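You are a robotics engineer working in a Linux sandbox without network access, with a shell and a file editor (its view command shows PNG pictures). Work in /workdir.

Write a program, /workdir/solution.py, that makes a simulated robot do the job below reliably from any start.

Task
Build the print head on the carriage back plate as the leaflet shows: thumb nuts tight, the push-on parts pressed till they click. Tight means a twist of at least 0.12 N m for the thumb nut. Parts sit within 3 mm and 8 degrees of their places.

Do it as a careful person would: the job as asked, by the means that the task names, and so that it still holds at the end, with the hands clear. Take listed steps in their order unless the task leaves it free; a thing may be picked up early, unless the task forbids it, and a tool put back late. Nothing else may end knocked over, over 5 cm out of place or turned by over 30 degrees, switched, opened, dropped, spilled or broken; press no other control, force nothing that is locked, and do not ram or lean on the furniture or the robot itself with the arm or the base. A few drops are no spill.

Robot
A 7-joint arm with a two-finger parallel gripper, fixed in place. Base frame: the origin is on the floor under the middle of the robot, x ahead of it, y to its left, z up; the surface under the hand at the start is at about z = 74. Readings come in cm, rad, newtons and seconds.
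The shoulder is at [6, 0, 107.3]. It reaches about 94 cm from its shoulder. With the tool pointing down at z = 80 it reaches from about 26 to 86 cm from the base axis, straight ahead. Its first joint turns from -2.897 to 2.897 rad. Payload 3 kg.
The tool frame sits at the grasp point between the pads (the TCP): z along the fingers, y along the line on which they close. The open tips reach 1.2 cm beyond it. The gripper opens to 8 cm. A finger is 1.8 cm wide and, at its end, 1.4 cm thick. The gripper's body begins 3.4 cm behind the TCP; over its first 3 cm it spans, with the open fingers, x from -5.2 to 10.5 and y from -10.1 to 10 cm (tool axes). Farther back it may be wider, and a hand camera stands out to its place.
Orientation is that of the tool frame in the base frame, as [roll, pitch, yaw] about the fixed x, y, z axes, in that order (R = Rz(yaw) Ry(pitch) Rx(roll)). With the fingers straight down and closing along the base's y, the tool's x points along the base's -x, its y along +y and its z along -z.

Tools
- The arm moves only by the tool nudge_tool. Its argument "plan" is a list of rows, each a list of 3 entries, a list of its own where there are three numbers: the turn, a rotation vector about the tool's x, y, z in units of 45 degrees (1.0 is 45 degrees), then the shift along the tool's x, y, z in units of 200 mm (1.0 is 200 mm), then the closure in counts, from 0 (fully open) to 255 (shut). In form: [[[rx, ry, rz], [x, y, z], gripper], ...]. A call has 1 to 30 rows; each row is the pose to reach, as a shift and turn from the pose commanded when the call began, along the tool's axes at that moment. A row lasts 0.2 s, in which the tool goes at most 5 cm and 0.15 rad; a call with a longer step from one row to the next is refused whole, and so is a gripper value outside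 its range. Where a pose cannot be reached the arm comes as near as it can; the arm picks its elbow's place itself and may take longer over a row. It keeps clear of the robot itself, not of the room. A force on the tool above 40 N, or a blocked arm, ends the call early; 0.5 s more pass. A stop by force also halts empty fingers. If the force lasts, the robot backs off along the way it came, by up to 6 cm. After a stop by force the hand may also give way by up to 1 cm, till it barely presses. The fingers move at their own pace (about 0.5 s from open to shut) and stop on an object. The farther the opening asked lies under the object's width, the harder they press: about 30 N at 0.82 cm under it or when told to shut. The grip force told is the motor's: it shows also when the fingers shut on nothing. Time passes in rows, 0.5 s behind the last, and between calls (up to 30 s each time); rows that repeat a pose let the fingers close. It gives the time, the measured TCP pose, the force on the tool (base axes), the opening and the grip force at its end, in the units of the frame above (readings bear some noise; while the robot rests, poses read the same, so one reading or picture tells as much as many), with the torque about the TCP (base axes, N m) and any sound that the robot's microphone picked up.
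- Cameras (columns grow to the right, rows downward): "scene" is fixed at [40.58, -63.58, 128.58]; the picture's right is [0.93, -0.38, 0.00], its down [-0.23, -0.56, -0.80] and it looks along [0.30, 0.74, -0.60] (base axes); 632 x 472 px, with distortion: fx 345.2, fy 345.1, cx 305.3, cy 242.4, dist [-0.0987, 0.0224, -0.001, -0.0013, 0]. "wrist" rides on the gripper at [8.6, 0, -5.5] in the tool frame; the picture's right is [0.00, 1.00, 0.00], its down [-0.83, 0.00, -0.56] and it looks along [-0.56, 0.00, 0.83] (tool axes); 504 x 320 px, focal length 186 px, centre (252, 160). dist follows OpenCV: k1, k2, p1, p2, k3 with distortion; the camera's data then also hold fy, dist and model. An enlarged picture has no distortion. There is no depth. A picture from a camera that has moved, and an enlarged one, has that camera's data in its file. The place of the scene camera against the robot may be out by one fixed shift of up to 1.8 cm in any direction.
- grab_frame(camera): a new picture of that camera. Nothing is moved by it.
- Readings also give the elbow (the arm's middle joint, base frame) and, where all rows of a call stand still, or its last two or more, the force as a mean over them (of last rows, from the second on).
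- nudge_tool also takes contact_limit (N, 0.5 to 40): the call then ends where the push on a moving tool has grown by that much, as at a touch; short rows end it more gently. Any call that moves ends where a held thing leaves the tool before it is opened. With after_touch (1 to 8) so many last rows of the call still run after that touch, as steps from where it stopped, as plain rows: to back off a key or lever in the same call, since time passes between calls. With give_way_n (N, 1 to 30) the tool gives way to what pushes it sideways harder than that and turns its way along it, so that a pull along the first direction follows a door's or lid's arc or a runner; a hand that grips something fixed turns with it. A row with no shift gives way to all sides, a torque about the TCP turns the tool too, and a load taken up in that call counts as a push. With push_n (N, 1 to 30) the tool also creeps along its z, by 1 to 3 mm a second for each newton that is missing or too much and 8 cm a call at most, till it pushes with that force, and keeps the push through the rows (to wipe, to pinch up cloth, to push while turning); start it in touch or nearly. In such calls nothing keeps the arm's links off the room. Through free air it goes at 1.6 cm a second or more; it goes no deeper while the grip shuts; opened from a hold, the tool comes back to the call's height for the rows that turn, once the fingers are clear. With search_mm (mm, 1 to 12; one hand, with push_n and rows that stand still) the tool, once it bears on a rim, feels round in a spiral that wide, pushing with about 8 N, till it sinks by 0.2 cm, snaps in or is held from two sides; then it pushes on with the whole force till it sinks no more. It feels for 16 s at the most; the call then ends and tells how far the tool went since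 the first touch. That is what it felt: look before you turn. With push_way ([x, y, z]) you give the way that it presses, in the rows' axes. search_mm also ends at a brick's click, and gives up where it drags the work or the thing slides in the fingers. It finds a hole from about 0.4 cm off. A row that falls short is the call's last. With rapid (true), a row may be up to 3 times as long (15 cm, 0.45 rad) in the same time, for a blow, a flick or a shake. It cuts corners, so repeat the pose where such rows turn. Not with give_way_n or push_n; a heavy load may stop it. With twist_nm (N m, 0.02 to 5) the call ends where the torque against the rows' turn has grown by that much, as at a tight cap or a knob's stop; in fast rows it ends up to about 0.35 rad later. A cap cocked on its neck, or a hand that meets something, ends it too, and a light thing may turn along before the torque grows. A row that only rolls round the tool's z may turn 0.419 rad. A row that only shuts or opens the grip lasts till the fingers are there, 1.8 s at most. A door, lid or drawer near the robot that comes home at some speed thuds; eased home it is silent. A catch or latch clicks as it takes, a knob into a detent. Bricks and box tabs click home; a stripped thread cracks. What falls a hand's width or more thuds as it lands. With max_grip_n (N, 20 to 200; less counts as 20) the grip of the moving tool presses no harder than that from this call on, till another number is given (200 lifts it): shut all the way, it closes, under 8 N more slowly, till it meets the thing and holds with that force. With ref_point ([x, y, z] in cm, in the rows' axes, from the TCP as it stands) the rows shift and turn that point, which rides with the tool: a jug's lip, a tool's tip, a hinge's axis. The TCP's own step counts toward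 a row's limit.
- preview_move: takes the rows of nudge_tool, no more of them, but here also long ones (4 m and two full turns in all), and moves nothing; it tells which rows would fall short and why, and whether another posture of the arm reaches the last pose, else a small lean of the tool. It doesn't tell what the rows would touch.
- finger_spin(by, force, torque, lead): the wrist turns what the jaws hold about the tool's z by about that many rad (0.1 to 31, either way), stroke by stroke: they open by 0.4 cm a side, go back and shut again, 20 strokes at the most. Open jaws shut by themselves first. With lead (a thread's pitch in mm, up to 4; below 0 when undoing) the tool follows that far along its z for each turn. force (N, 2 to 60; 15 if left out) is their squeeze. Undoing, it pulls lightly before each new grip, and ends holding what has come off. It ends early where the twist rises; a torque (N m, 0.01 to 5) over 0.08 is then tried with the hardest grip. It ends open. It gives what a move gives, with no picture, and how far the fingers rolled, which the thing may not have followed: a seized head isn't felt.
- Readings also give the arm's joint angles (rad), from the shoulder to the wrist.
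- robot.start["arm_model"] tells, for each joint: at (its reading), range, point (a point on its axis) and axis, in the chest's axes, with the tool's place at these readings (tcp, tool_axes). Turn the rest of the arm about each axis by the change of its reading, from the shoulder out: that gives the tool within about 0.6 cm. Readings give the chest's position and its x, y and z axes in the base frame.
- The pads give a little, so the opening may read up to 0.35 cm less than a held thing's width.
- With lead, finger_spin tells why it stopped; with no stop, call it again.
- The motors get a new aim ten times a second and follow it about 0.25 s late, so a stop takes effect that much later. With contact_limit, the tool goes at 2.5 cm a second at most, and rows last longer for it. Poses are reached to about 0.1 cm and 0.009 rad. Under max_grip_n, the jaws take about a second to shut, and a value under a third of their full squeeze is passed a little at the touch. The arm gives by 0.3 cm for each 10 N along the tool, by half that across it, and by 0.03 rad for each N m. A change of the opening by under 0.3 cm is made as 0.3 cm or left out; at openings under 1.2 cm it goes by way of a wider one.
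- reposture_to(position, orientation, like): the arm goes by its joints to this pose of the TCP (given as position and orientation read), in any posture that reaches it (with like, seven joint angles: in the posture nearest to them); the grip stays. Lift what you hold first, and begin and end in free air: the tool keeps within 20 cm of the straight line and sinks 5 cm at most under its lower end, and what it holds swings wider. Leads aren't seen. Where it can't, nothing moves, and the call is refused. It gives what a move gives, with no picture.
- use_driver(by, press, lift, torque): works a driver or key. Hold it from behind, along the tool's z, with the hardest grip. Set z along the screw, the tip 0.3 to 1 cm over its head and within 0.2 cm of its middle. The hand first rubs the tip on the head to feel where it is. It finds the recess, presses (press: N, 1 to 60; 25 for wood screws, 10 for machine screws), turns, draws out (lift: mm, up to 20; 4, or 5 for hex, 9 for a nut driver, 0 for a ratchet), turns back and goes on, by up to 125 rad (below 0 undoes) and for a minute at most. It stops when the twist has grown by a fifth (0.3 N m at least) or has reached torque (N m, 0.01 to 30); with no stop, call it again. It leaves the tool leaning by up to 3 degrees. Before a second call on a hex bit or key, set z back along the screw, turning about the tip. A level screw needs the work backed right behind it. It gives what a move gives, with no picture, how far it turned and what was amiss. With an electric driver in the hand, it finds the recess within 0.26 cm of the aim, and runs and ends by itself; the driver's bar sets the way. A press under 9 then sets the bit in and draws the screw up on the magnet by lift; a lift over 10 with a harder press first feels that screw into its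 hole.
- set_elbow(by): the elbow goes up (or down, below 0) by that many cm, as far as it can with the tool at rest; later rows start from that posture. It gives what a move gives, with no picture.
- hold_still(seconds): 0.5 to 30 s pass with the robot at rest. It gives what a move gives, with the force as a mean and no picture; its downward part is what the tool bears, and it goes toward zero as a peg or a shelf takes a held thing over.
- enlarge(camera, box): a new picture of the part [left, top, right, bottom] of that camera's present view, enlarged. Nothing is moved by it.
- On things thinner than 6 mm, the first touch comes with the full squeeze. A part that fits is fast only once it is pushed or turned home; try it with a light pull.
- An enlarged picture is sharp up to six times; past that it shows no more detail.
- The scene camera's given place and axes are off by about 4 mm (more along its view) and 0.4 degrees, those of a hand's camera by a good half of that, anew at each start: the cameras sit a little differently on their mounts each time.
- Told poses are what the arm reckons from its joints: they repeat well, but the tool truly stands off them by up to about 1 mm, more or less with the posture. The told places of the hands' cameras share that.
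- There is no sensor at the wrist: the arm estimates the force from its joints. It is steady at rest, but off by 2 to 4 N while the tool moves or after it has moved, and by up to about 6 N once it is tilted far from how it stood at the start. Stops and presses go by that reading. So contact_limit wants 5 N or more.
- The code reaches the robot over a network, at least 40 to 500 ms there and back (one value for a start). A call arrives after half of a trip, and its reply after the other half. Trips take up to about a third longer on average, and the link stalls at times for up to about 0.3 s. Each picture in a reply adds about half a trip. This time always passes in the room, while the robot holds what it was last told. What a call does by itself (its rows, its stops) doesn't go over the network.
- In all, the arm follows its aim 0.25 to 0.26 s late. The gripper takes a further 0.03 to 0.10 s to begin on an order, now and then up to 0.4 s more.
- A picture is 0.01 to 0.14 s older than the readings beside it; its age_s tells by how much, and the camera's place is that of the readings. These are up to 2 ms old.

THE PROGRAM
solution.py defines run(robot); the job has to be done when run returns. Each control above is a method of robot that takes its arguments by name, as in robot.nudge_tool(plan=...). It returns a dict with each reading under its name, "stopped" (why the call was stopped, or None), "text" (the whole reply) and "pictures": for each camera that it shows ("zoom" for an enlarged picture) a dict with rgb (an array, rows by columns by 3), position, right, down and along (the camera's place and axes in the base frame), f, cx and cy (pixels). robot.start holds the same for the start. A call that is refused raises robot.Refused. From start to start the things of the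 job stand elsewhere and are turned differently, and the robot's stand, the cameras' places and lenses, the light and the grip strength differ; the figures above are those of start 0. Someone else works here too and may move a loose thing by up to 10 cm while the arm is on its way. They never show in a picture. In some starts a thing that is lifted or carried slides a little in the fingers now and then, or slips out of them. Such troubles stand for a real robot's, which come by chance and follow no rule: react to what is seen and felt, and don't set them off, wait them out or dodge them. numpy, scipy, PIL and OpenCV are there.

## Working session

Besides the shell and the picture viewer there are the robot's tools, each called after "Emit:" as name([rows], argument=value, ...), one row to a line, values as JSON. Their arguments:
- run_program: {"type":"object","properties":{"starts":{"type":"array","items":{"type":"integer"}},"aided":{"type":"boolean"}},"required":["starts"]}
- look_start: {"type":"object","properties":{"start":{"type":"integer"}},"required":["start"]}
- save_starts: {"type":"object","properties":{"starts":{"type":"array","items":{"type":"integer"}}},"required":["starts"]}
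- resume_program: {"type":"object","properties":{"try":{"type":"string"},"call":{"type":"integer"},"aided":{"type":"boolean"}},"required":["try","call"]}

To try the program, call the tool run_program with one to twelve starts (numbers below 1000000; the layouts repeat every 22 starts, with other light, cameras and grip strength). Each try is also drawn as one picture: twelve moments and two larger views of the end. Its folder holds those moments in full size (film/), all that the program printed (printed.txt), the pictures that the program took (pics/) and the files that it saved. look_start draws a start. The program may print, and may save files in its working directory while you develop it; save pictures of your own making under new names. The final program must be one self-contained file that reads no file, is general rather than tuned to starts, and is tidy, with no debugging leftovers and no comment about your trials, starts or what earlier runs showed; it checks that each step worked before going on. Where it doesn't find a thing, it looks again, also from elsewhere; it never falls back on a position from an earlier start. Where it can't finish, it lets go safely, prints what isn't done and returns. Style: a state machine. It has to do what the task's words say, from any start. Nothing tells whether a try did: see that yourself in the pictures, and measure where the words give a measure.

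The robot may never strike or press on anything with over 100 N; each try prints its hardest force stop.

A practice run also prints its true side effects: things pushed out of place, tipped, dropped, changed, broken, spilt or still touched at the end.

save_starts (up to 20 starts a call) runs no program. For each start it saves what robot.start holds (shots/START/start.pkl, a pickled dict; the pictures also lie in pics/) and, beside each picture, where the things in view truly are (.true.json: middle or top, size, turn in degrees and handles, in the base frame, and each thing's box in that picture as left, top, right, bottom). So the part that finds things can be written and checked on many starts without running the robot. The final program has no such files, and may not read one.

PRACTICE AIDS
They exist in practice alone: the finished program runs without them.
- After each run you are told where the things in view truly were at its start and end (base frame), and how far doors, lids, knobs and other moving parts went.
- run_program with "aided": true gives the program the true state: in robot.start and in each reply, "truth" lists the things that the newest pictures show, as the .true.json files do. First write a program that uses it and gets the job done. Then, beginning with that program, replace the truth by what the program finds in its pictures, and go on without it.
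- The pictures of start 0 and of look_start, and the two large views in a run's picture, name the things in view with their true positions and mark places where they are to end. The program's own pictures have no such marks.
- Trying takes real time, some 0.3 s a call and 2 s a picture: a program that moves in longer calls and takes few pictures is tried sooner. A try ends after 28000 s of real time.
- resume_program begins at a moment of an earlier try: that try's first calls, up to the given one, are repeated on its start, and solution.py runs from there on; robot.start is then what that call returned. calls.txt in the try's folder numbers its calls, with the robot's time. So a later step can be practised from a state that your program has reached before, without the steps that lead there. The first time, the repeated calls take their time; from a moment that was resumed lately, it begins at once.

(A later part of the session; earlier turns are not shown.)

```bash
cd /workdir && cat src/e_find.py
```

```text
# ----------------------------------------------------------------------------------------------
# Finding things on the bench
# ----------------------------------------------------------------------------------------------

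# How far a fit may stray from what is expected: the shift along x, y and z and the turn about them
LYING = (0.5, 0.5, 0.02, 0.002, 0.002, 0.2)
ANYHOW = (0.5, 0.5, 0.5, 0.3, 0.3, 0.3)
IN_HOLDER = (0.12, 0.12, 0.03, 0.001, 0.001, 0.008)
AS_TAKEN = (0.05, 0.05, 0.03, 0.003, 0.004, 0.005)
IN_FINGERS = (0.3, 0.08, 0.2, 0.005, 0.05, 0.01)
ON_SEAT = (0.03, 0.03, 0.3, 0.02, 0.02, 0.03)


@lru_cache(maxsize=4)
def tints_of(picture):
    """Lightness, redness and blueness of each pixel, as logarithms, against those of the bench's wood."""
    red, green, blue = np.moveaxis(np.log(cv2.GaussianBlur(picture.rgb.astype(np.float32), (0, 0), 0.8) + 8), 2, 0)
    tints = np.dstack([green, red - green, blue - green])
    wood = np.array([np.median(green), 0.16, -0.3])
    for tolerance in (0.22, 0.12, 0.08):
        near = np.linalg.norm((tints - wood) * (0.15, 1, 1), axis=2) < tolerance
        if near.any():
            wood = np.median(tints[near], axis=0)
    return tints - wood.astype(np.float32)


def jig_guesses(picture):
    """Poses of grey rectangles of about the jig's size."""
    cell = 0.25
    corner = picture.camera[:2, 3] - 60
    grid = corner + cell * np.dstack(np.mgrid[:480, :480][::-1])
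    pixels = picture.project(np.dstack([grid, np.full(grid.shape[:2], TABLE + 0.5)]))
    tints = sample(tints_of(picture), pixels)
    grey = picture.inside(pixels) & (tints[..., 2] > 0.17) & (np.abs(tints[..., 1] + 0.15) < 0.2)
    grey = cv2.morphologyEx(ndimage.binary_fill_holes(grey).astype(np.uint8), cv2.MORPH_OPEN, disc(3 / cell))
    for contour in cv2.findContours(grey, cv2.RETR_EXTERNAL, cv2.CHAIN_APPROX_NONE)[0]:
        centre, (length, width), degrees = cv2.minAreaRect(contour)
        if length < width:
            length, width, degrees = width, length, degrees + 90
        if abs(length * cell - 17.6) < 3 and abs(width * cell - 10.4) < 2.5:
            yield pose((*(corner + cell * np.array(centre)), TABLE), Z * math.radians(degrees))


def fit_pose(pictures, shape, frame, spreads=(1, 1, 0.05, 0.002, 0.002, 0.3), reaches=(10, 7, 5, 3, 2, 2)):
    """Fits a thing that stands still; the spreads are those of its shift and turn in the base frame."""
    backs = [inverse(picture.camera) for picture in pictures]
    sights = [(picture, shape) for picture in pictures]
    fit = fit_edges(sights, lambda state: [back @ nudged(frame, state) for back in backs], spreads, reaches=reaches)
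    fit.frame = nudged(frame, fit.state)
    return fit


# Least and most lightness, redness and blueness of each paint
PAINTS = {
    "orange": ((-1.4, 0.22, -1.3), (0.5, 0.8, -0.08)),
    "red": ((-2.2, 0.5, -0.08), (0.1, 2.0, 0.7)),
    "teal": ((-1.6, -2.0, 0.1), (0.6, -0.42, 0.56)),
    "green": ((-1.6, -2.0, -0.6), (0.6, -0.42, 0.14)),
    "blue": ((-2.0, -2.0, 0.5), (0.4, -0.28, 2.0)),
    "yellow": ((-1.4, -0.2, -4.0), (0.9, 0.3, -0.4)),
    "brass": ((-1.4, -0.2, -1.3), (1.2, 0.25, -0.2)),
    "black": ((-4.0, -0.36, -0.05), (-0.65, 0.25, 0.7)),
    "steel": ((-0.7, -0.32, 0.09), (1.2, 0.04, 0.5)),
}
GOLDEN = ("yellow", "brass")


def grown(mask, radius):
    return cv2.dilate(mask.astype(np.uint8), disc(radius)) > 0


def fill(mask, picture, corners, value):
    pixels = np.clip(picture.project(corners), -9999, 9999)
    cv2.fillConvexPoly(mask, cv2.convexHull(pixels.round().astype(np.int32)), value)


def silhouette(picture, thing, paint=None):
    mask = np.zeros(picture.size[::-1], np.uint8)
    for corners, _, own in thing.kind.shape.solids:
        if paint in (None, own):
            fill(mask, picture, apply(thing.frame, corners), 1)
    return mask > 0


def covered(picture, things, paint=None):
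    """Where the things show in the picture, or where they show the paint."""
    mask = np.zeros(picture.size[::-1], np.uint8)
    solids = [(apply(thing.frame, corners), own) for thing in things for corners, _, own in thing.kind.shape.solids]
    for corners, own in sorted(solids, key=lambda solid: solid[0][:, 2].max()):
        fill(mask, picture, corners, int(paint in (None, own)))
    return grown(mask, 3)


def painted(picture, paint):
    low, high = PAINTS[paint]
    tints = tints_of(picture)
    return ((tints > low) & (tints < high)).all(axis=2)


def patch_map(picture, mask, kind):
    """How clearly the mask has a patch of about the size of the kind's painted body at each pixel, and its radius."""
    distance = norm(picture.onto_level(picture.size / 2, TABLE) - picture.camera[:3, 3])
    radius = math.sqrt(np.ptp(kind.painted[:, :2], axis=0).prod() / math.pi) * picture.focal / distance
    shrink = min(1.0, 6 / radius)
    small = cv2.resize(mask.astype(np.float32), None, fx=shrink, fy=shrink, interpolation=cv2.INTER_AREA)
    widths = np.array([0.6, 1.5]) * radius * shrink
    core, around = (cv2.GaussianBlur(small, (0, 0), width, borderType=cv2.BORDER_CONSTANT) for width in widths)
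    return cv2.resize(core - around, mask.shape[::-1], interpolation=cv2.INTER_CUBIC), radius


def peaks(values, reach, least):
    """The indices of the values that are the largest within reach, the highest first."""
    found = np.argwhere((values > least) & (values == ndimage.maximum_filter(values, 2 * round(reach) + 1)))
    return found[np.argsort(-values[tuple(found.T)])]


def search(picture, shape, frames, reach, step, spreads):
    """The best fit of the shape within reach, sideways, of any of the frames."""
    back = inverse(picture.camera)
    offsets = lattice(step, (reach, reach, 0))
    scores = np.array([picture.match(shape, back @ frame, offsets @ back[:3, :3].T, 0.7 * step) for frame in frames])
    best = np.argsort(-scores.max(axis=1))[:3]
    starts = [shift(*offsets[scores[index].argmax()]) @ frames[index] for index in best]
    pixels = max(3.0, 1.5 * step * picture.focal / norm((back @ frames[0])[:3, 3]))
    fits = [fit_pose([picture], shape, start, spreads, (*np.geomspace(pixels, 2, 4), 2)) for start in starts]
    return max(fits, key=lambda fit: fit.share)


def fit_jig(picture, guess):
    """The jig's best fit near the guess, which may be out by half a turn."""
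    fits = []
    for half in (0, math.pi):
        frames = [guess @ turn(Z, half + angle) @ shift(y=-0.5) for angle in (-0.05, 0, 0.05)]
        fits.append(search(picture, JIG_SHAPE, frames, 1.5, 0.25, (1, 1, 0.3, 0.002, 0.002, 0.2)))
    return max(fits, key=lambda fit: fit.share)


def identify(picture, kind, pixel, rests):
    """The kind's best fit to the patch at the pixel; in doubt it is taken to be upright."""
    reach = 0.3 * kind.radius + 0.3
    step = max(0.1, reach / 6)
    fits = []
    for rest in rests:
        period = kind.period if abs(rest[2, 2]) > 0.9 else FULL_TURN
        count = max(1, math.ceil(period * kind.radius / step / 2))
        spot = picture.onto_level(pixel, TABLE + apply(rest, kind.patch)[2])
        turned = [turn(Z, period * index / count) @ rest for index in range(count)]
        frames = [shift(*(spot - apply(frame, kind.patch))) @ frame for frame in turned]
        fits.append(search(picture, kind.shape, frames, reach, step, LYING))
    return max(fits, key=lambda fit: fit.evidence + 0.02 * sum(fit.counts) * (fit is fits[0] and fit.evidence > 0))


def fit_held(picture, shape, expected, reach, angles):
    """The held part's pose in the tool's frame: about as expected, or slid and turned between the pads."""
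    back = inverse(picture.camera) @ picture.tool
    offsets = lattice(0.06, (reach, 0, reach))
    holds = [turn(Y, angle) @ expected for angle in angles]
    scores = np.array([picture.match(shape, back @ hold, offsets @ back[:3, :3].T, 0.05) for hold in holds])
    angle, offset = np.unravel_index((scores - 0.05 * np.linalg.norm(offsets, axis=1)).argmax(), scores.shape)

    def fit_from(start, spreads, reaches):
        fit = fit_edges([(picture, shape)], lambda state: [back @ nudged(start, state)], spreads, reaches=reaches)
        return replace(fit, frame=nudged(start, fit.state))

    unmoved = fit_from(expected, AS_TAKEN, (5, 4, 3, 2, 2))
    slid = fit_from(shift(*offsets[offset]) @ holds[angle], IN_FINGERS, (8, 6, 4, 3, 2, 2))
    return max(unmoved, slid, key=lambda fit: fit.share)


def bare_wood(picture):
    tints = tints_of(picture)
    return (np.hypot(tints[..., 1], tints[..., 2]) < 0.11 + 0.08 * np.abs(tints[..., 0])) & (tints[..., 0] > -1.2)


def judge(picture, thing, paint, clear):
    """Weighs a sighting by its edges, its paint and its clear surroundings; a large part beats what shows within it."""
    kind = thing.kind
    scale = picture.focal / norm(thing.middle - picture.camera[:3, 3])
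    seen = picture.inside(picture.project(thing.corners), 0.4 * scale).mean()
    thing.merit, thing.sure = 0.0, False
    if thing.share > 0.56 and seen >= (0.7 if kind.radius > 4 else 1):
        whole = silhouette(picture, thing)
        ring = grown(whole, 0.6 * scale) & ~grown(whole, 0.2 * scale)
        inside = paint[silhouette(picture, thing, kind.paint)].mean()
        outside, around = paint[ring].mean(), clear[ring].mean()
        if inside > 0.25 and outside < 0.25 and around > 0.5:
            thing.merit = thing.share + min(inside, 0.4) + around + 0.5 * math.log(kind.radius)
            thing.sure = thing.share > max(0.65, 1.1 - inside) and around > 0.92


def detect(picture, known=(), tumbled=()):
    """The parts on the bench besides the known ones, and the doubtful ones; tumbled kinds may lie in any way."""
    wood, taken = bare_wood(picture), covered(picture, known)
    sightings = []
    for kind in KINDS:
        paint = painted(picture, kind.paint) & ~taken
        clearness, radius = patch_map(picture, ndimage.binary_fill_holes(paint) & ~taken, kind)
        for row, column in peaks(clearness, 0.8 * radius, 0.16):
            around = picture.onto_level((column, row), TABLE + 1) + (kind.radius + 0.6) * Shape.spokes(Z, 24)
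            clear = wood | taken
            if taken[row, column] or sample(clear.astype(np.float32), picture.project(around)[None]).mean() < 0.4:
                continue
            fit = identify(picture, kind, (column, row), kind.rests if kind in tumbled else kind.rests[:1])
            thing = Thing(kind, fit.frame, fit.share)
            judge(picture, thing, paint, clear)
            sightings.append(thing)
            if thing.sure:
                taken = taken | covered(picture, [thing])
    found = []
    for thing in sorted(sightings, key=lambda thing: -thing.merit):
        if thing.merit > 0 and covered(picture, found)[silhouette(picture, thing)].mean() < 0.4:
            found.append(thing)
    return found, [thing for thing in sightings if thing not in found]


def traces(picture, kind, known):
    """Patches of the kind's paint that no known thing explains; on the grey holder, any strange edges."""
    holder, *others = known
    scale = picture.focal / norm(picture.onto_level(picture.size / 2, TABLE + 2) - picture.camera[:3, 3])
    found = ndimage.binary_fill_holes(painted(picture, kind.paint))
    for paint in GOLDEN if kind.paint in GOLDEN else (kind.paint,):
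        found &= ~covered(picture, known, paint)
    if kind.paint in ("steel", "black"):
        explained = grown(covered(picture, others), 0.1 * scale).astype(np.uint8)
        for pixel in picture.visible_edges(HOLDER.shape, inverse(picture.camera) @ holder.frame, -9)[1]:
            cv2.circle(explained, pixel.round().astype(int).tolist(), round(0.48 * scale), 1, -1)
        strange = grown((np.max(picture.edge_maps, axis=0) > 0.55) & (explained == 0), 0.15 * scale)
        found = np.where(covered(picture, known, "grey"), strange, found)
    too_wide = ndimage.distance_transform_edt(found) > 1.4 * kind.radius * scale
    return found & (ndimage.distance_transform_edt(~too_wide) > 1.6 * kind.radius * scale) if too_wide.any() else found


def likely_places(pictures, kind, known, middle):
    """Points, at any height, where the pictures agree on a patch that may be a part of the kind."""
    step = 0.3
    across = np.arange(-16, 16, step)
    axes = [middle[0] + across, middle[1] + across, TABLE + np.arange(0.3, 11, step)]
    points = np.stack(np.meshgrid(*axes, indexing="ij"), axis=-1)
    total, count = np.zeros(points.shape[:3]), np.zeros(points.shape[:3])
    for picture in pictures:
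        clearness, _ = patch_map(picture, traces(picture, kind, known), kind)
        pixels = picture.project(points.reshape(-1, len(axes[2]), 3))
        inside = picture.inside(pixels).reshape(total.shape)
        total += inside * np.sqrt(sample(clearness, pixels).clip(min=0)).reshape(total.shape)
        count += inside
    return [points[tuple(index)] for index in peaks(total / (count + 1), kind.radius / step, 0.17)]


def centre_of(pictures, masks, place, radius):
    """The point near the place on which the masks of all pictures are centred."""
    for _ in range(4):
        normal, right_side = 0.01 * np.eye(3), 0.01 * place
        for picture, mask in zip(pictures, masks):
            eye, pixels = picture.camera[:3, 3], np.argwhere(mask)[:, ::-1]
            reach = 1.3 * radius * picture.focal / norm(place - eye)
            near = np.linalg.norm(pixels - picture.project(place), axis=1) < reach
            if near.any():
                ray = unit(picture.onto_level(pixels[near].mean(axis=0), TABLE) - eye)
                across = np.eye(3) - np.outer(ray, ray)
                normal, right_side = normal + across, right_side + across @ eye
        place = np.maximum(np.linalg.solve(normal, right_side), (-math.inf, -math.inf, TABLE + 0.4))
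    return place


def fit_anyhow(pictures, kind, place, attitude):
    """The kind's best fit at the place in any pose that is not too far from the attitude of the given frame."""
    step = min(0.5, 1.2 / kind.radius)
    turns = [rotvec for rotvec in lattice(step, [5 * step] * 3) if norm(rotvec) < 5.2 * step]
    reach = 0.15 * kind.radius + 0.3
    offsets = lattice(reach / 2, [reach] * 3)
    backs = [inverse(picture.camera) for picture in pictures]
    blockers = [picture.blockers for picture in pictures]
    starts = []
    for picture in pictures:
        picture.blockers = []
    for rotvec in turns:
        frame = pose(rotvec=rotvec) @ attitude
        frame = shift(*(place - apply(frame, kind.patch))) @ frame
        scores = sum(
            picture.match(kind.shape, back @ frame, offsets @ back[:3, :3].T, 0.4 * reach)
            for picture, back in zip(pictures, backs)
        )
        starts.append((scores.max() - 0.01 * norm(rotvec), shift(*offsets[scores.argmax()]) @ frame))
    for picture, own in zip(pictures, blockers):
        picture.blockers = own
    starts = sorted(starts, key=lambda start: -start[0])[:20]
    fits = [fit_pose(pictures, kind.shape, frame, ANYHOW, (14, 11, 8, 6, 4, 3, 2, 2)) for _, frame in starts]
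    fit = max(fits, key=lambda fit: fit.evidence - 0.01 * sum(fit.counts) * angle_between(attitude, fit.frame))
    # Fins and rings also fit one place further on, so the neighbouring places are tried too.
    for axis, side in product((Z, X, Y), SIDES) if kind.radius > 2 else ():
        other = fit_pose(pictures, kind.shape, fit.frame @ shift(*0.3 * side * axis), ANYHOW, (7, 5, 4, 3, 2, 2))
        fit = max(fit, other, key=lambda fit: fit.evidence)
    return Thing(kind, kind.most_upright(fit.frame), fit.share)
```

```bash
cd /workdir && cat src/d_fit.py; sed -n 1,92p src/c_parts.py; sed -n 166,368p src/c_parts.py
```

```text
# ----------------------------------------------------------------------------------------------
# Pictures, and fitting shapes to the edges in them
# ----------------------------------------------------------------------------------------------

WEAKEST_EDGE = 2.5
PIXEL_SPREAD = 1.5
DIRECTIONS = 8


def disc(radius):
    size = 2 * round(radius) + 1
    return cv2.getStructuringElement(cv2.MORPH_ELLIPSE, (size, size))


def lattice(step, reaches):
    """Points at even steps that reach so far from zero along x, y and z."""
    axes = [step * np.arange(-round(reach / step), round(reach / step) + 1) for reach in reaches]
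    return np.stack(np.meshgrid(*axes), axis=-1).reshape(-1, 3)


def camera_pose(data):
    left, _, right = np.linalg.svd(np.array([data["right"], data["down"], data["along"]]).T)
    frame = pose(data["position"])
    frame[:3, :3] = left @ right
    return frame


def sample(image, pixels):
    pixels = np.asarray(pixels, np.float32)
    return cv2.remap(image, pixels[..., 0], pixels[..., 1], cv2.INTER_LINEAR, borderMode=cv2.BORDER_REPLICATE)


class Picture:
    """A picture of the hand camera; blockers are (shape, camera_from_shape) of things known to be in view."""

    def __init__(self, data, tool, mount, blockers=()):
        self.rgb = np.asarray(data["rgb"])
        self.focal = data["f"]
        self.centre = np.array([data["cx"], data["cy"]]) - 0.5
        self.size = np.array(self.rgb.shape[1::-1])
        self.tool = tool
        self.camera = tool @ mount
        self.blockers = list(blockers)
        self._spread_maps = {}

    @cached_property
    def gradients(self):
        tone = cv2.GaussianBlur(np.sqrt(self.rgb.astype(np.float32) + 8), (0, 0), 1.0)
        slopes = [cv2.Sobel(tone, cv2.CV_32F, dx, 1 - dx, scale=1 / 8) for dx in (1, 0)]
        grain = np.median(np.linalg.norm(slopes[0], axis=2)) + 0.004
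        return [slope / grain for slope in slopes]

    @cached_property
    def edge_maps(self):
        """For each of some directions, how sure it is that an edge runs across it: from 0 to 1 for each pixel."""
        right, down = self.gradients
        xx, xy, yy = ((first * second).sum(axis=2) for first, second in ((right, right), (right, down), (down, down)))
        maps = []
        for angle in np.arange(DIRECTIONS) * math.pi / DIRECTIONS:
            cos, sin = math.cos(angle), math.sin(angle)
            across = np.abs(cos * cos * xx + 2 * cos * sin * xy + sin * sin * yy)
            strength = np.maximum(np.sqrt(across) - 1.2 * np.sqrt(np.abs(xx + yy - across)) - 1.5, 0)
            maps.append(strength / (strength + 4))
        return maps

    def match(self, shape, frame, offsets, tolerance):
        """How well the shape's edges lie on the picture's, if camera_from_shape is shifted by each of the offsets."""
        points, _, normals = self.visible_edges(shape, frame, margin=-40)
        if len(points) < 10:
            return np.zeros(len(offsets))
        every = slice(None, None, math.ceil(len(points) / 160))
        radius = int(np.clip(round(tolerance * self.focal / frame[2, 3]), 1, 20))
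        if radius not in self._spread_maps:
            spread = [cv2.GaussianBlur(cv2.dilate(one, disc(radius)), (0, 0), radius / 2) for one in self.edge_maps]
            self._spread_maps[radius] = np.pad(spread, ((0, 0), (1, 1), (1, 1)), constant_values=0.2)
        angles = np.arctan2(normals[every, 1], normals[every, 0])
        directions = np.round(angles * DIRECTIONS / math.pi).astype(int) % DIRECTIONS
        moved = (apply(frame, points[every]) + offsets[:, None]).astype(np.float32)
        columns, rows = np.moveaxis(np.clip(self.pixels(moved) + 1.5, 0, self.size + 1).astype(int), 2, 0)
        return self._spread_maps[radius][directions, rows, columns].mean(axis=1)

    def pixels(self, points):
        """Pixels of points that are given in the camera's frame."""
        return self.centre + self.focal * points[..., :2] / np.maximum(points[..., 2:], 0.1)

    def project(self, points):
        return self.pixels(apply(inverse(self.camera), points))

    def inside(self, pixels, margin=0):
        return ((pixels >= margin) & (pixels <= self.size - 1 - margin)).all(axis=-1)

    def onto_level(self, pixels, height):
        """Where the rays through the pixels meet a level plane."""
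        flat = (np.asarray(pixels, float) - self.centre) / self.focal
        rays = np.concatenate([flat, np.ones_like(flat[..., :1])], axis=-1) @ self.camera[:3, :3].T
        return self.camera[:3, 3] + rays * (height - self.camera[2, 3]) / np.minimum(rays[..., 2:], -1e-3)

    def visible_edges(self, shape, frame, margin=3):
        """The shape's edge points in view, with their pixels and normals; frame is camera_from_shape."""
        eye = inverse(frame)[:3, 3]
        points, tangents = shape.edges_from(eye)
        pixels = self.pixels(apply(frame, points))
        along = self.pixels(apply(frame, points + 0.01 * tangents)) - pixels
        keep = self.inside(pixels, margin) & (np.linalg.norm(along, axis=1) > 0.002 * self.focal / norm(eye))
        keep[keep] = ~shape.hides(points[keep], eye)
        for blocker, place in self.blockers:
            back = inverse(place)
            keep[keep] = ~blocker.hides(apply(back @ frame, points[keep]), back[:3, 3], blocker.margin)
        return points[keep], pixels[keep], unit(along[keep])[:, ::-1] * (1, -1)

    def edge_strength(self, pixels, normals):
        """How much the picture changes across the given directions and not along them, in units of its grain."""
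        right, down = (sample(slope, pixels) for slope in self.gradients)
        nx, ny = normals[..., :1], normals[..., 1:]
        across = np.linalg.norm(right * nx + down * ny, axis=-1)
        return np.maximum(across - 0.6 * np.linalg.norm(down * nx - right * ny, axis=-1), 0)

    def nearest_edges(self, pixels, normals, reach):
        """Offset along each normal to the likeliest edge within reach, and the weight that it deserves."""
        steps = np.arange(-math.ceil(reach) - 1, math.ceil(reach) + 2, dtype=np.float32)
        strength = self.edge_strength(pixels[:, None] + steps[:, None] * normals[:, None], normals[:, None])
        before, middle, after = strength[:, :-2], strength[:, 1:-1], strength[:, 2:]
        peaks = (middle >= before) & (middle > after) & (middle > WEAKEST_EDGE)
        score = peaks * np.sqrt(np.minimum(middle, 40)) * np.exp(-((steps[1:-1] / reach) ** 2))
        rows, best = np.arange(len(pixels)), score.argmax(axis=1)
        before, middle, after = before[rows, best], middle[rows, best], after[rows, best]
        offsets = steps[1:-1][best] + 0.5 * (after - before) / np.maximum(2 * middle - before - after, 1e-6)
        found = peaks[rows, best]
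        return np.where(found, offsets, 0), found * middle**2 / (middle**2 + (2 * WEAKEST_EDGE) ** 2)


@dataclass
class Fit:
    state: np.ndarray
    spread: np.ndarray
    shares: list
    counts: list
    frame: np.ndarray = None

    @property
    def share(self):
        """The part of all edge points in view that lie on an edge of their picture."""
        return float(np.dot(self.shares, self.counts) / max(sum(self.counts), 1))

    @property
    def evidence(self):
        """Speaks for a fit that explains many edges over one that has few of them to miss."""
        return (self.share - 0.55) * (sum(self.counts) if self.share > 0.55 else 1)


def fit_edges(sights, frames_of, spreads, start=None, reaches=(10, 7, 5, 3, 2, 2)):
    """Finds the state that lays each (picture, shape) of sights on its edges.

    frames_of(state) gives camera_from_shape for each sight; spreads tell how far from zero the state is expected.
    """
    spreads = np.asarray(spreads, float)
    state = np.zeros(len(spreads)) if start is None else np.array(start, float)
    for reach in reaches:
        matches = []
        for (picture, shape), frame in zip(sights, frames_of(state)):
            points, pixels, normals = picture.visible_edges(shape, frame)
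            offsets, weights = picture.nearest_edges(pixels, normals, reach) if len(points) else (np.zeros(0),) * 2
            matches.append((points, normals, (pixels * normals).sum(axis=1) + offsets, weights))

        def misfits(trial):
            return [
                (picture.pixels(apply(frame, points)) * normals).sum(axis=1) - goals
                for (picture, _), frame, (points, normals, goals, _) in zip(sights, frames_of(trial), matches)
            ]

        misfit = np.concatenate(misfits(state))
        trust = np.concatenate([match[3] for match in matches])
        changes = [np.concatenate(misfits(state + probe)) - misfit for probe in np.eye(len(state)) * 1e-4]
        slopes = np.stack(changes, axis=1) / 1e-4
        step = np.zeros(len(state))
        for scale in (0.7, 0.5, 0.35, 0.3):
            weights = trust / (1 + ((misfit + slopes @ step) / (scale * reach)) ** 2) ** 2 / PIXEL_SPREAD**2
            normal = slopes.T @ (slopes * weights[:, None]) + np.diag(spreads**-2)
            step = -np.linalg.solve(normal, slopes.T @ (weights * misfit) + state / spreads**2)
        state = state + step
    hits = [(np.abs(misfit) < 1.2) & (match[3] > 0) for misfit, match in zip(misfits(state), matches)]
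    shares = [float(hit.mean()) if len(hit) else 0.0 for hit in hits]
    return Fit(state, np.sqrt(np.diag(np.linalg.inv(normal))), shares, [len(hit) for hit in hits])


# ----------------------------------------------------------------------------------------------
# The parts. Each has its origin in the middle of its underside; all axes agree in the built head.
# ----------------------------------------------------------------------------------------------

TABLE = 74.0
SIDES = (-1, 1)
STUDS = [(-4.6, 3.5), (4.6, 3.5), (-5.6, -2.5), (5.6, -2.5)]
STUD_TOP = 5.02
CLAMP_PINS = [(1.7 * side, 3.3) for side in SIDES]
SHROUD_PINS = [(1.75 * side, 0.5) for side in SIDES]
DUCT_PINS = [(2.7 * side, -3.3) for side in SIDES]
FAN_PINS = [(1.6 * right, 1.6 * ahead) for right in SIDES for ahead in SIDES]


def add_holder(shape):
    shape.spacing = 0.25
    shape.box(span(8.8), span(5.2, 0.5), (0, 0.3), "grey")
    shape.box(span(7.37), span(4.78, 0.5), (0.3, 0.95), "grey", edges=False)
    shape.outline(rectangle(span(7.37), span(4.78, 0.5), 1.0))
    shape.outline(rectangle(span(6.94), span(4.33, 0.5), 1.0))
    shape.spacing = 0.1
    for x, y in STUDS:
        shape.circle(np.array([math.copysign(8.12, x), 0.5 + math.copysign(4, y), 0.44]), 0.34)
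    return shape


def add_studs(shape):
    """The studs of the back plate, which has some play in its holder."""
    for x, y in STUDS:
        shape.spacing = 0.14
        shape.barrel((x, y, 0.95), (x, y, 4.82), 0.245, "steel", rims=(True, False))
        shape.spacing = 0.04
        shape.barrel((x, y, 4.82), (x, y, STUD_TOP), 0.245, "steel", end_radius=0.155, rims=(False, True), sides=False)
    shape.spacing = 0.14
    return shape


def spacer_shape():
    shape = Shape(0.08)
    shape.barrel(Z * 0.04, Z * 0.96, 0.6, "steel", rims=(False, False))
    for shoulder, face in ((0.04, 0), (0.96, 1)):
        shape.barrel(Z * shoulder, Z * face, 0.6, "steel", end_radius=0.561, rims=(False, False), sides=False)
        shape.circle(Z * face, 0.263)
    shape.circle(Z * 1.0, 0.561)
    shape.spacing = 0.16  # its flank mirrors the bench, so these edges are faint
    shape.circle(Z * 0.03, 0.595)
    return shape


def wheel_shape():
    shape = Shape(0.11)
    shape.barrel(Z * 0.215, Z * 0.775, 1.195, "black")
    shape.barrel(Z * 0, Z * 1.004, 0.794, "steel", rims=(False, False), sides=False)
    for shoulder, face in ((0.215, 0), (0.775, 1)):
        shape.barrel(Z * shoulder, Z * face, 1.195, "black", end_radius=0.968, rims=(False, True), sides=False)
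        for radius in (0.264, 0.408, 0.664, 0.794):
            shape.circle(Z * face, radius)
    return shape


def nut_shape():
    shape = Shape(0.09)
    shape.barrel(Z * 0, Z * 0.31, 0.55)
    shape.barrel(Z * 0.33, Z * 1.25, 1.0, "brass", rims=(False, False))
    shape.barrel(Z * 1.25, Z * 1.3, 1.0, "brass", end_radius=0.955, rims=(False, True), sides=False)
    shape.circle(Z * 0.31, 0.98)
    for z in (0, 1.3):
        shape.circle(Z * z, 0.275)
    return shape


def plate_shape():
    top = 1.03
    shape = Shape(0.3)
    shape.box(span(6.8), span(4.9), (0.6, top), "orange")
    shape.spacing = 0.11
    for x, y in STUDS:
        shape.circle(np.array([x, y, top]), 0.29)
        shape.barrel((x, y, 0), (x, y, 0.6), 0.5, rims=(False, False), sides=False)
    for x, y in CLAMP_PINS + SHROUD_PINS:
        shape.pin((x, y, top), 1.2, 0.235, 0.1, 0.25)
    for side in SIDES:
        for foot, tip, taper, height in (
            ((span(0.265, 2.7 * side), span(0.265, -3.3)), (span(0.125, 2.7 * side), span(0.125, -3.3)), 0.3, 0.97),
            (((0.64 * side, 1.06 * side), span(0.25, 3.3)), ((0.78 * side, 1.06 * side), span(0.114, 3.3)), 0.2, 1.72),
        ):
            shape.box(*foot, (top, top + height - taper))
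            shape.prism(rectangle(*foot, top + height - taper), rectangle(*tip, top + height))
    return shape

    fallen: bool = True  # whether it also serves for a part that has fallen over


@dataclass(eq=False)
class Kind:
    name: str
    shape: Shape
    paint: str
    period: float  # the turn about z after which it is the same; 0 if it is round
    grips: tuple = ()
    lies: tuple = ()  # the turns about x and y, in quarters, by which it may lie other than upright
    rolls: int = 1  # how often it is the same in a full turn about y
    spout: np.ndarray = None  # if given, the side that must not come to lie below

    @cached_property
    def middle(self):
        corners = self.shape.corners
        return (corners.min(axis=0) + corners.max(axis=0)) / 2

    @cached_property
    def radius(self):
        return float(np.linalg.norm(self.shape.corners - self.middle, axis=1).max())

    @cached_property
    def painted(self):
        return np.vstack([corners for corners, _, paint in self.shape.solids if paint == self.paint])

    @cached_property
    def patch(self):
        """The middle of the painted body."""
        return (self.painted.min(axis=0) + self.painted.max(axis=0)) / 2

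    @cached_property
    def top(self):
        """The height of the surface on which the part is pressed."""
        return self.painted[:, 2].max()

    def most_upright(self, frame):
        """Of the poses in which the part looks the same, the one with its top most nearly up."""
        rolls = np.arange(self.rolls) * FULL_TURN / self.rolls
        twins = [frame @ pose(self.middle, Y * roll) @ shift(*-self.middle) for roll in rolls]
        return max(twins, key=lambda twin: twin[2, 2])

    @cached_property
    def rests(self):
        """The ways to lie on the level of the origin, upright first."""
        turns = [pose(rotvec=np.array([*quarters, 0]) * math.pi / 2) for quarters in ((0, 0), *self.lies)]
        return [shift(z=-apply(one, self.shape.corners)[:, 2].min()) @ one for one in turns]


@dataclass(eq=False)
class Thing:
    kind: Kind
    frame: np.ndarray
    share: float = 1.0  # how much of its edges was seen
    merit: float = math.inf  # how well it looked like its kind in all
    sure: bool = True

    @property
    def middle(self):
        return apply(self.frame, self.kind.middle)

    @property
    def corners(self):
        return apply(self.frame, self.kind.shape.corners)

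    @property
    def upright(self):
        return self.frame[2, 2] > 0.94

    @property
    def perched(self):
        """Whether it lies askew or on top of something."""
        return self.up[2] < 0.995 or self.corners[:, 2].min() > TABLE + 0.25

    def overlaps(self, other):
        large, small = sorted((self, other), key=lambda thing: -thing.kind.radius)
        offset = apply(inverse(large.frame), small.middle) - large.kind.middle
        return bool(np.all(np.abs(offset) < np.ptp(large.kind.shape.corners, axis=0) / 2 + 0.2))

    def distance_to(self, other):
        return norm(other.middle - self.middle)

    @property
    def up(self):
        """The most nearly vertical of the axes along which the part can lie."""
        own = self.frame[:3, :3].T
        axes = own if self.kind.period else (own[2], unit(Z - own[2] * own[2, 2]))
        return max((side * axis for axis in axes for side in SIDES), key=lambda axis: axis[2])

    @property
    def tilt(self):
        """The turn about its middle by which the part is off the level."""
        return pose(self.middle, unit(np.cross(Z, self.up)) * math.acos(min(self.up[2], 1))) @ shift(*-self.middle)


ON_RIM = ((1, 0),)
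ON_SIDE = ((1, 0), (0, 1), (2, 0))
ON_ANY_SIDE = (*ON_SIDE, (-1, 0), (0, -1))
CLAMP_GRIPS = (
    Grip(X, 4.48, (0, 0, 1.6)),
    Grip(Y, 0.94, (0, 0, 1.5), mounts=False, skew=0.7),
    *(Grip(Z, 2.58, (1.7 * side, 0, 1.29), mounts=False, skew=0.36) for side in SIDES),
)
DUCT_GRIPS = (
    Grip(Y, 2.2, (0, 0, 0.8)),
    Grip(X, 1.5, (0, 1.15, 0.6), mounts=False, fallen=False),
    Grip(Z, 2.2, (0, 0, 1.1), mounts=False),
)
SHROUD_GRIPS = (
    Grip(X, 4.5, (0, 0, 1.4), skew=0.36),
    *(Grip(X, 4.5, (0, 1.4 * side, 1.4), mounts=False) for side in SIDES),
    Grip(Y, 4.0, (0, 0, 1.8), mounts=False, skew=0.36),
    *(Grip(Y, 4.0, (1.75 * side, 0, 1.4), mounts=False) for side in SIDES),
)
FRAME_GRIPS = tuple(Grip(axis, 4.0, (0, 0, 0.15), skew=0.36) for axis in (X, Y))
HOT_END_GRIPS = (Grip(X, 2.2, (0, -1.9, 0.4), skew=0.9), Grip(X, 2.2, (0, 0.4, 0.4), mounts=False, skew=0.9))
GUARD_RINGS = (0.754, 0.94, 1.255, 1.437, 1.806)

JIG_SHAPE = add_studs(add_holder(Shape()))
HOLDER = Kind("holder", add_holder(Shape()), "grey", FULL_TURN)
BACK = Kind("back plate", add_studs(Shape()), "grey", FULL_TURN)
SPACER = Kind("spacer", spacer_shape(), "steel", 0, (Grip(X, 1.2, (0, 0, 0.22)),), ON_RIM, rolls=2)
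WHEEL = Kind("wheel", wheel_shape(), "black", 0, (Grip(X, 2.4, (0, 0, 0.15)),), ON_RIM, rolls=2)
PLATE = Kind("front plate", plate_shape(), "orange", FULL_TURN, (Grip(X, 3.97, (0, 0.5, 1.18)),))
NUT = Kind("thumb nut", nut_shape(), "brass", 0, (Grip(X, 2.0, (0, 0, 0.55)),), ((1, 0), (2, 0)))
HOT_END = Kind("hot end", hot_end_shape(), "red", FULL_TURN, HOT_END_GRIPS, rolls=4)
CLAMP = Kind("clamp", clamp_shape(), "teal", math.pi, CLAMP_GRIPS, ON_SIDE)
YELLOW_DUCT = Kind("yellow duct", duct_shape(1, "yellow"), "yellow", FULL_TURN, DUCT_GRIPS, ON_ANY_SIDE, spout=X)
GREEN_DUCT = Kind("green duct", duct_shape(-1, "green"), "green", FULL_TURN, DUCT_GRIPS, ON_ANY_SIDE, spout=-X)
SHROUD = Kind("shroud", shroud_shape(), "blue", math.pi, SHROUD_GRIPS, ON_SIDE)
FAN = Kind("fan", frame_shape(1.0, (0.81, 1.85), "black"), "black", math.pi / 2, FRAME_GRIPS, ON_SIDE[::2])
GUARD = Kind("guard", frame_shape(0.8, GUARD_RINGS, "steel"), "steel", math.pi / 2, FRAME_GRIPS, ON_SIDE[::2])
KINDS = (PLATE, HOT_END, SHROUD, GUARD, FAN, CLAMP, GREEN_DUCT, WHEEL, NUT, YELLOW_DUCT, SPACER)


@dataclass(eq=False)
class Step:
    """One part of the leaflet, which is lowered onto pins of its base; places are in the frame of the back plate."""

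    kind: Kind
    base: Kind
    seat: tuple
    pins: list
    entry: float  # how far above its seat it meets the pins
    push_opening: float  # the opening at which the fingertips fit on its top
    clicks: bool = False
    caught: np.ndarray = None  # how it lies on its seat if one end is caught on the pins
    thing: Thing = None  # the part, once it is there
    sure: bool = False  # whether it was found to be home and fast
    tries: int = 0
    misses: int = 0  # how often it has missed the pins


def leaflet():
    deck = 4.03
    fan_pins = [(x, y + 0.5) for x, y in FAN_PINS]
    return [
        *(Step(SPACER, BACK, (*stud, 1.0), [stud], STUD_TOP - 1.0, 0.75) for stud in STUDS),
        *(Step(WHEEL, BACK, (*stud, 2.0), [stud], STUD_TOP - 2.0, 1.0) for stud in STUDS),
        Step(PLATE, BACK, (0, 0, 3.0), STUDS, STUD_TOP - 3.0, 0.0),
        *(Step(NUT, BACK, (*stud, 4.1), [stud], STUD_TOP - 4.1, None) for stud in STUDS),
        Step(HOT_END, PLATE, (0, 0.55, deck), CLAMP_PINS, 1.3, 0.0, caught=pose((0, 0, 0.49), X * 0.14)),
        Step(CLAMP, PLATE, (0, 3.3, deck), CLAMP_PINS, 1.2, 1.3, clicks=True),
        Step(YELLOW_DUCT, PLATE, (*DUCT_PINS[0], deck), DUCT_PINS[:1], 0.97, 0.0, clicks=True),
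        Step(GREEN_DUCT, PLATE, (*DUCT_PINS[1], deck), DUCT_PINS[1:], 0.97, 0.0, clicks=True),
        Step(SHROUD, PLATE, (0, 0.5, deck), SHROUD_PINS, 1.2, 2.5, clicks=True),
        Step(FAN, SHROUD, (0, 0.5, deck + 2.9), fan_pins, 1.66, 2.6),
        Step(GUARD, SHROUD, (0, 0.5, deck + 3.9), fan_pins, 0.66, 2.6, clicks=True),
    ]


# ----------------------------------------------------------------------------------------------
# The hand, in the tool's frame
# ----------------------------------------------------------------------------------------------


def finger_shape(opening):
    shape = Shape(0.06, margin=0.1)
    for side in SIDES:

        def out(*distances):
            return [side * (opening / 2 + distance) for distance in distances]

        shape.box(span(0.88), out(-0.1, 1.43), (-0.54, 1.0), edges=False)
        shape.prism(rectangle(span(0.9), out(0.8, 1.6), -0.54), rectangle(span(1.1), out(1.8, 2.8), -2.3), edges=False)
        for x, z, reach in ((0.88, -0.543, (0.1, 0.75)), (0.88, 0.959, (0.25, 0.8)), (-0.88, -0.543, (0, 0.6))):
            shape.line(*[(x + 0.001 * x, y, z + 0.001 * z) for y in out(*reach)])
        for y in out(0.933, 1.426):
            shape.line((0.881, y, -0.5), (0.881, y, 0.85))
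    return shape


def surface(lower, upper, step):
    """Points on the faces of a solid that lies between two rectangles."""
    counts = [max(2, math.ceil(norm(corner - lower[0]) / step) + 1) for corner in (lower[1], lower[3], upper[0])]
    weights = np.stack(np.meshgrid(*(np.linspace(0, 1, count) for count in counts)), axis=-1).reshape(-1, 3)
    first, second, up = weights[((weights == 0) | (weights == 1)).any(axis=1)].T[..., None]
    low, high = (end[0] + first * (end[1] - end[0]) + second * (end[3] - end[0]) for end in (lower, upper))
    return low + up * (high - low)


@cache
```

```bash
cd /workdir && ls && wc -l src/* && ls runs | tail -15 && free -m
```

```text
dev
pics
runs
shots
solution.py
src
start0
   100 src/a_geom.py
   123 src/b_shape.py
   383 src/c_parts.py
   184 src/d_fit.py
   295 src/e_find.py
   236 src/f_arm.py
   433 src/g_plan.py
   658 src/h_job.py
  2412 total
042_start224
042_start225
043_start225
044_start226
044_start227
044_start228
044_start229
044_start230
044_start231
044_start232
044_start233
044_start234
044_start235
044_start236
044_start238
               total        used        free      shared  buff/cache   available
Mem:            3984         385        3054          13         802        3599
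Swap:              0           0           0
```

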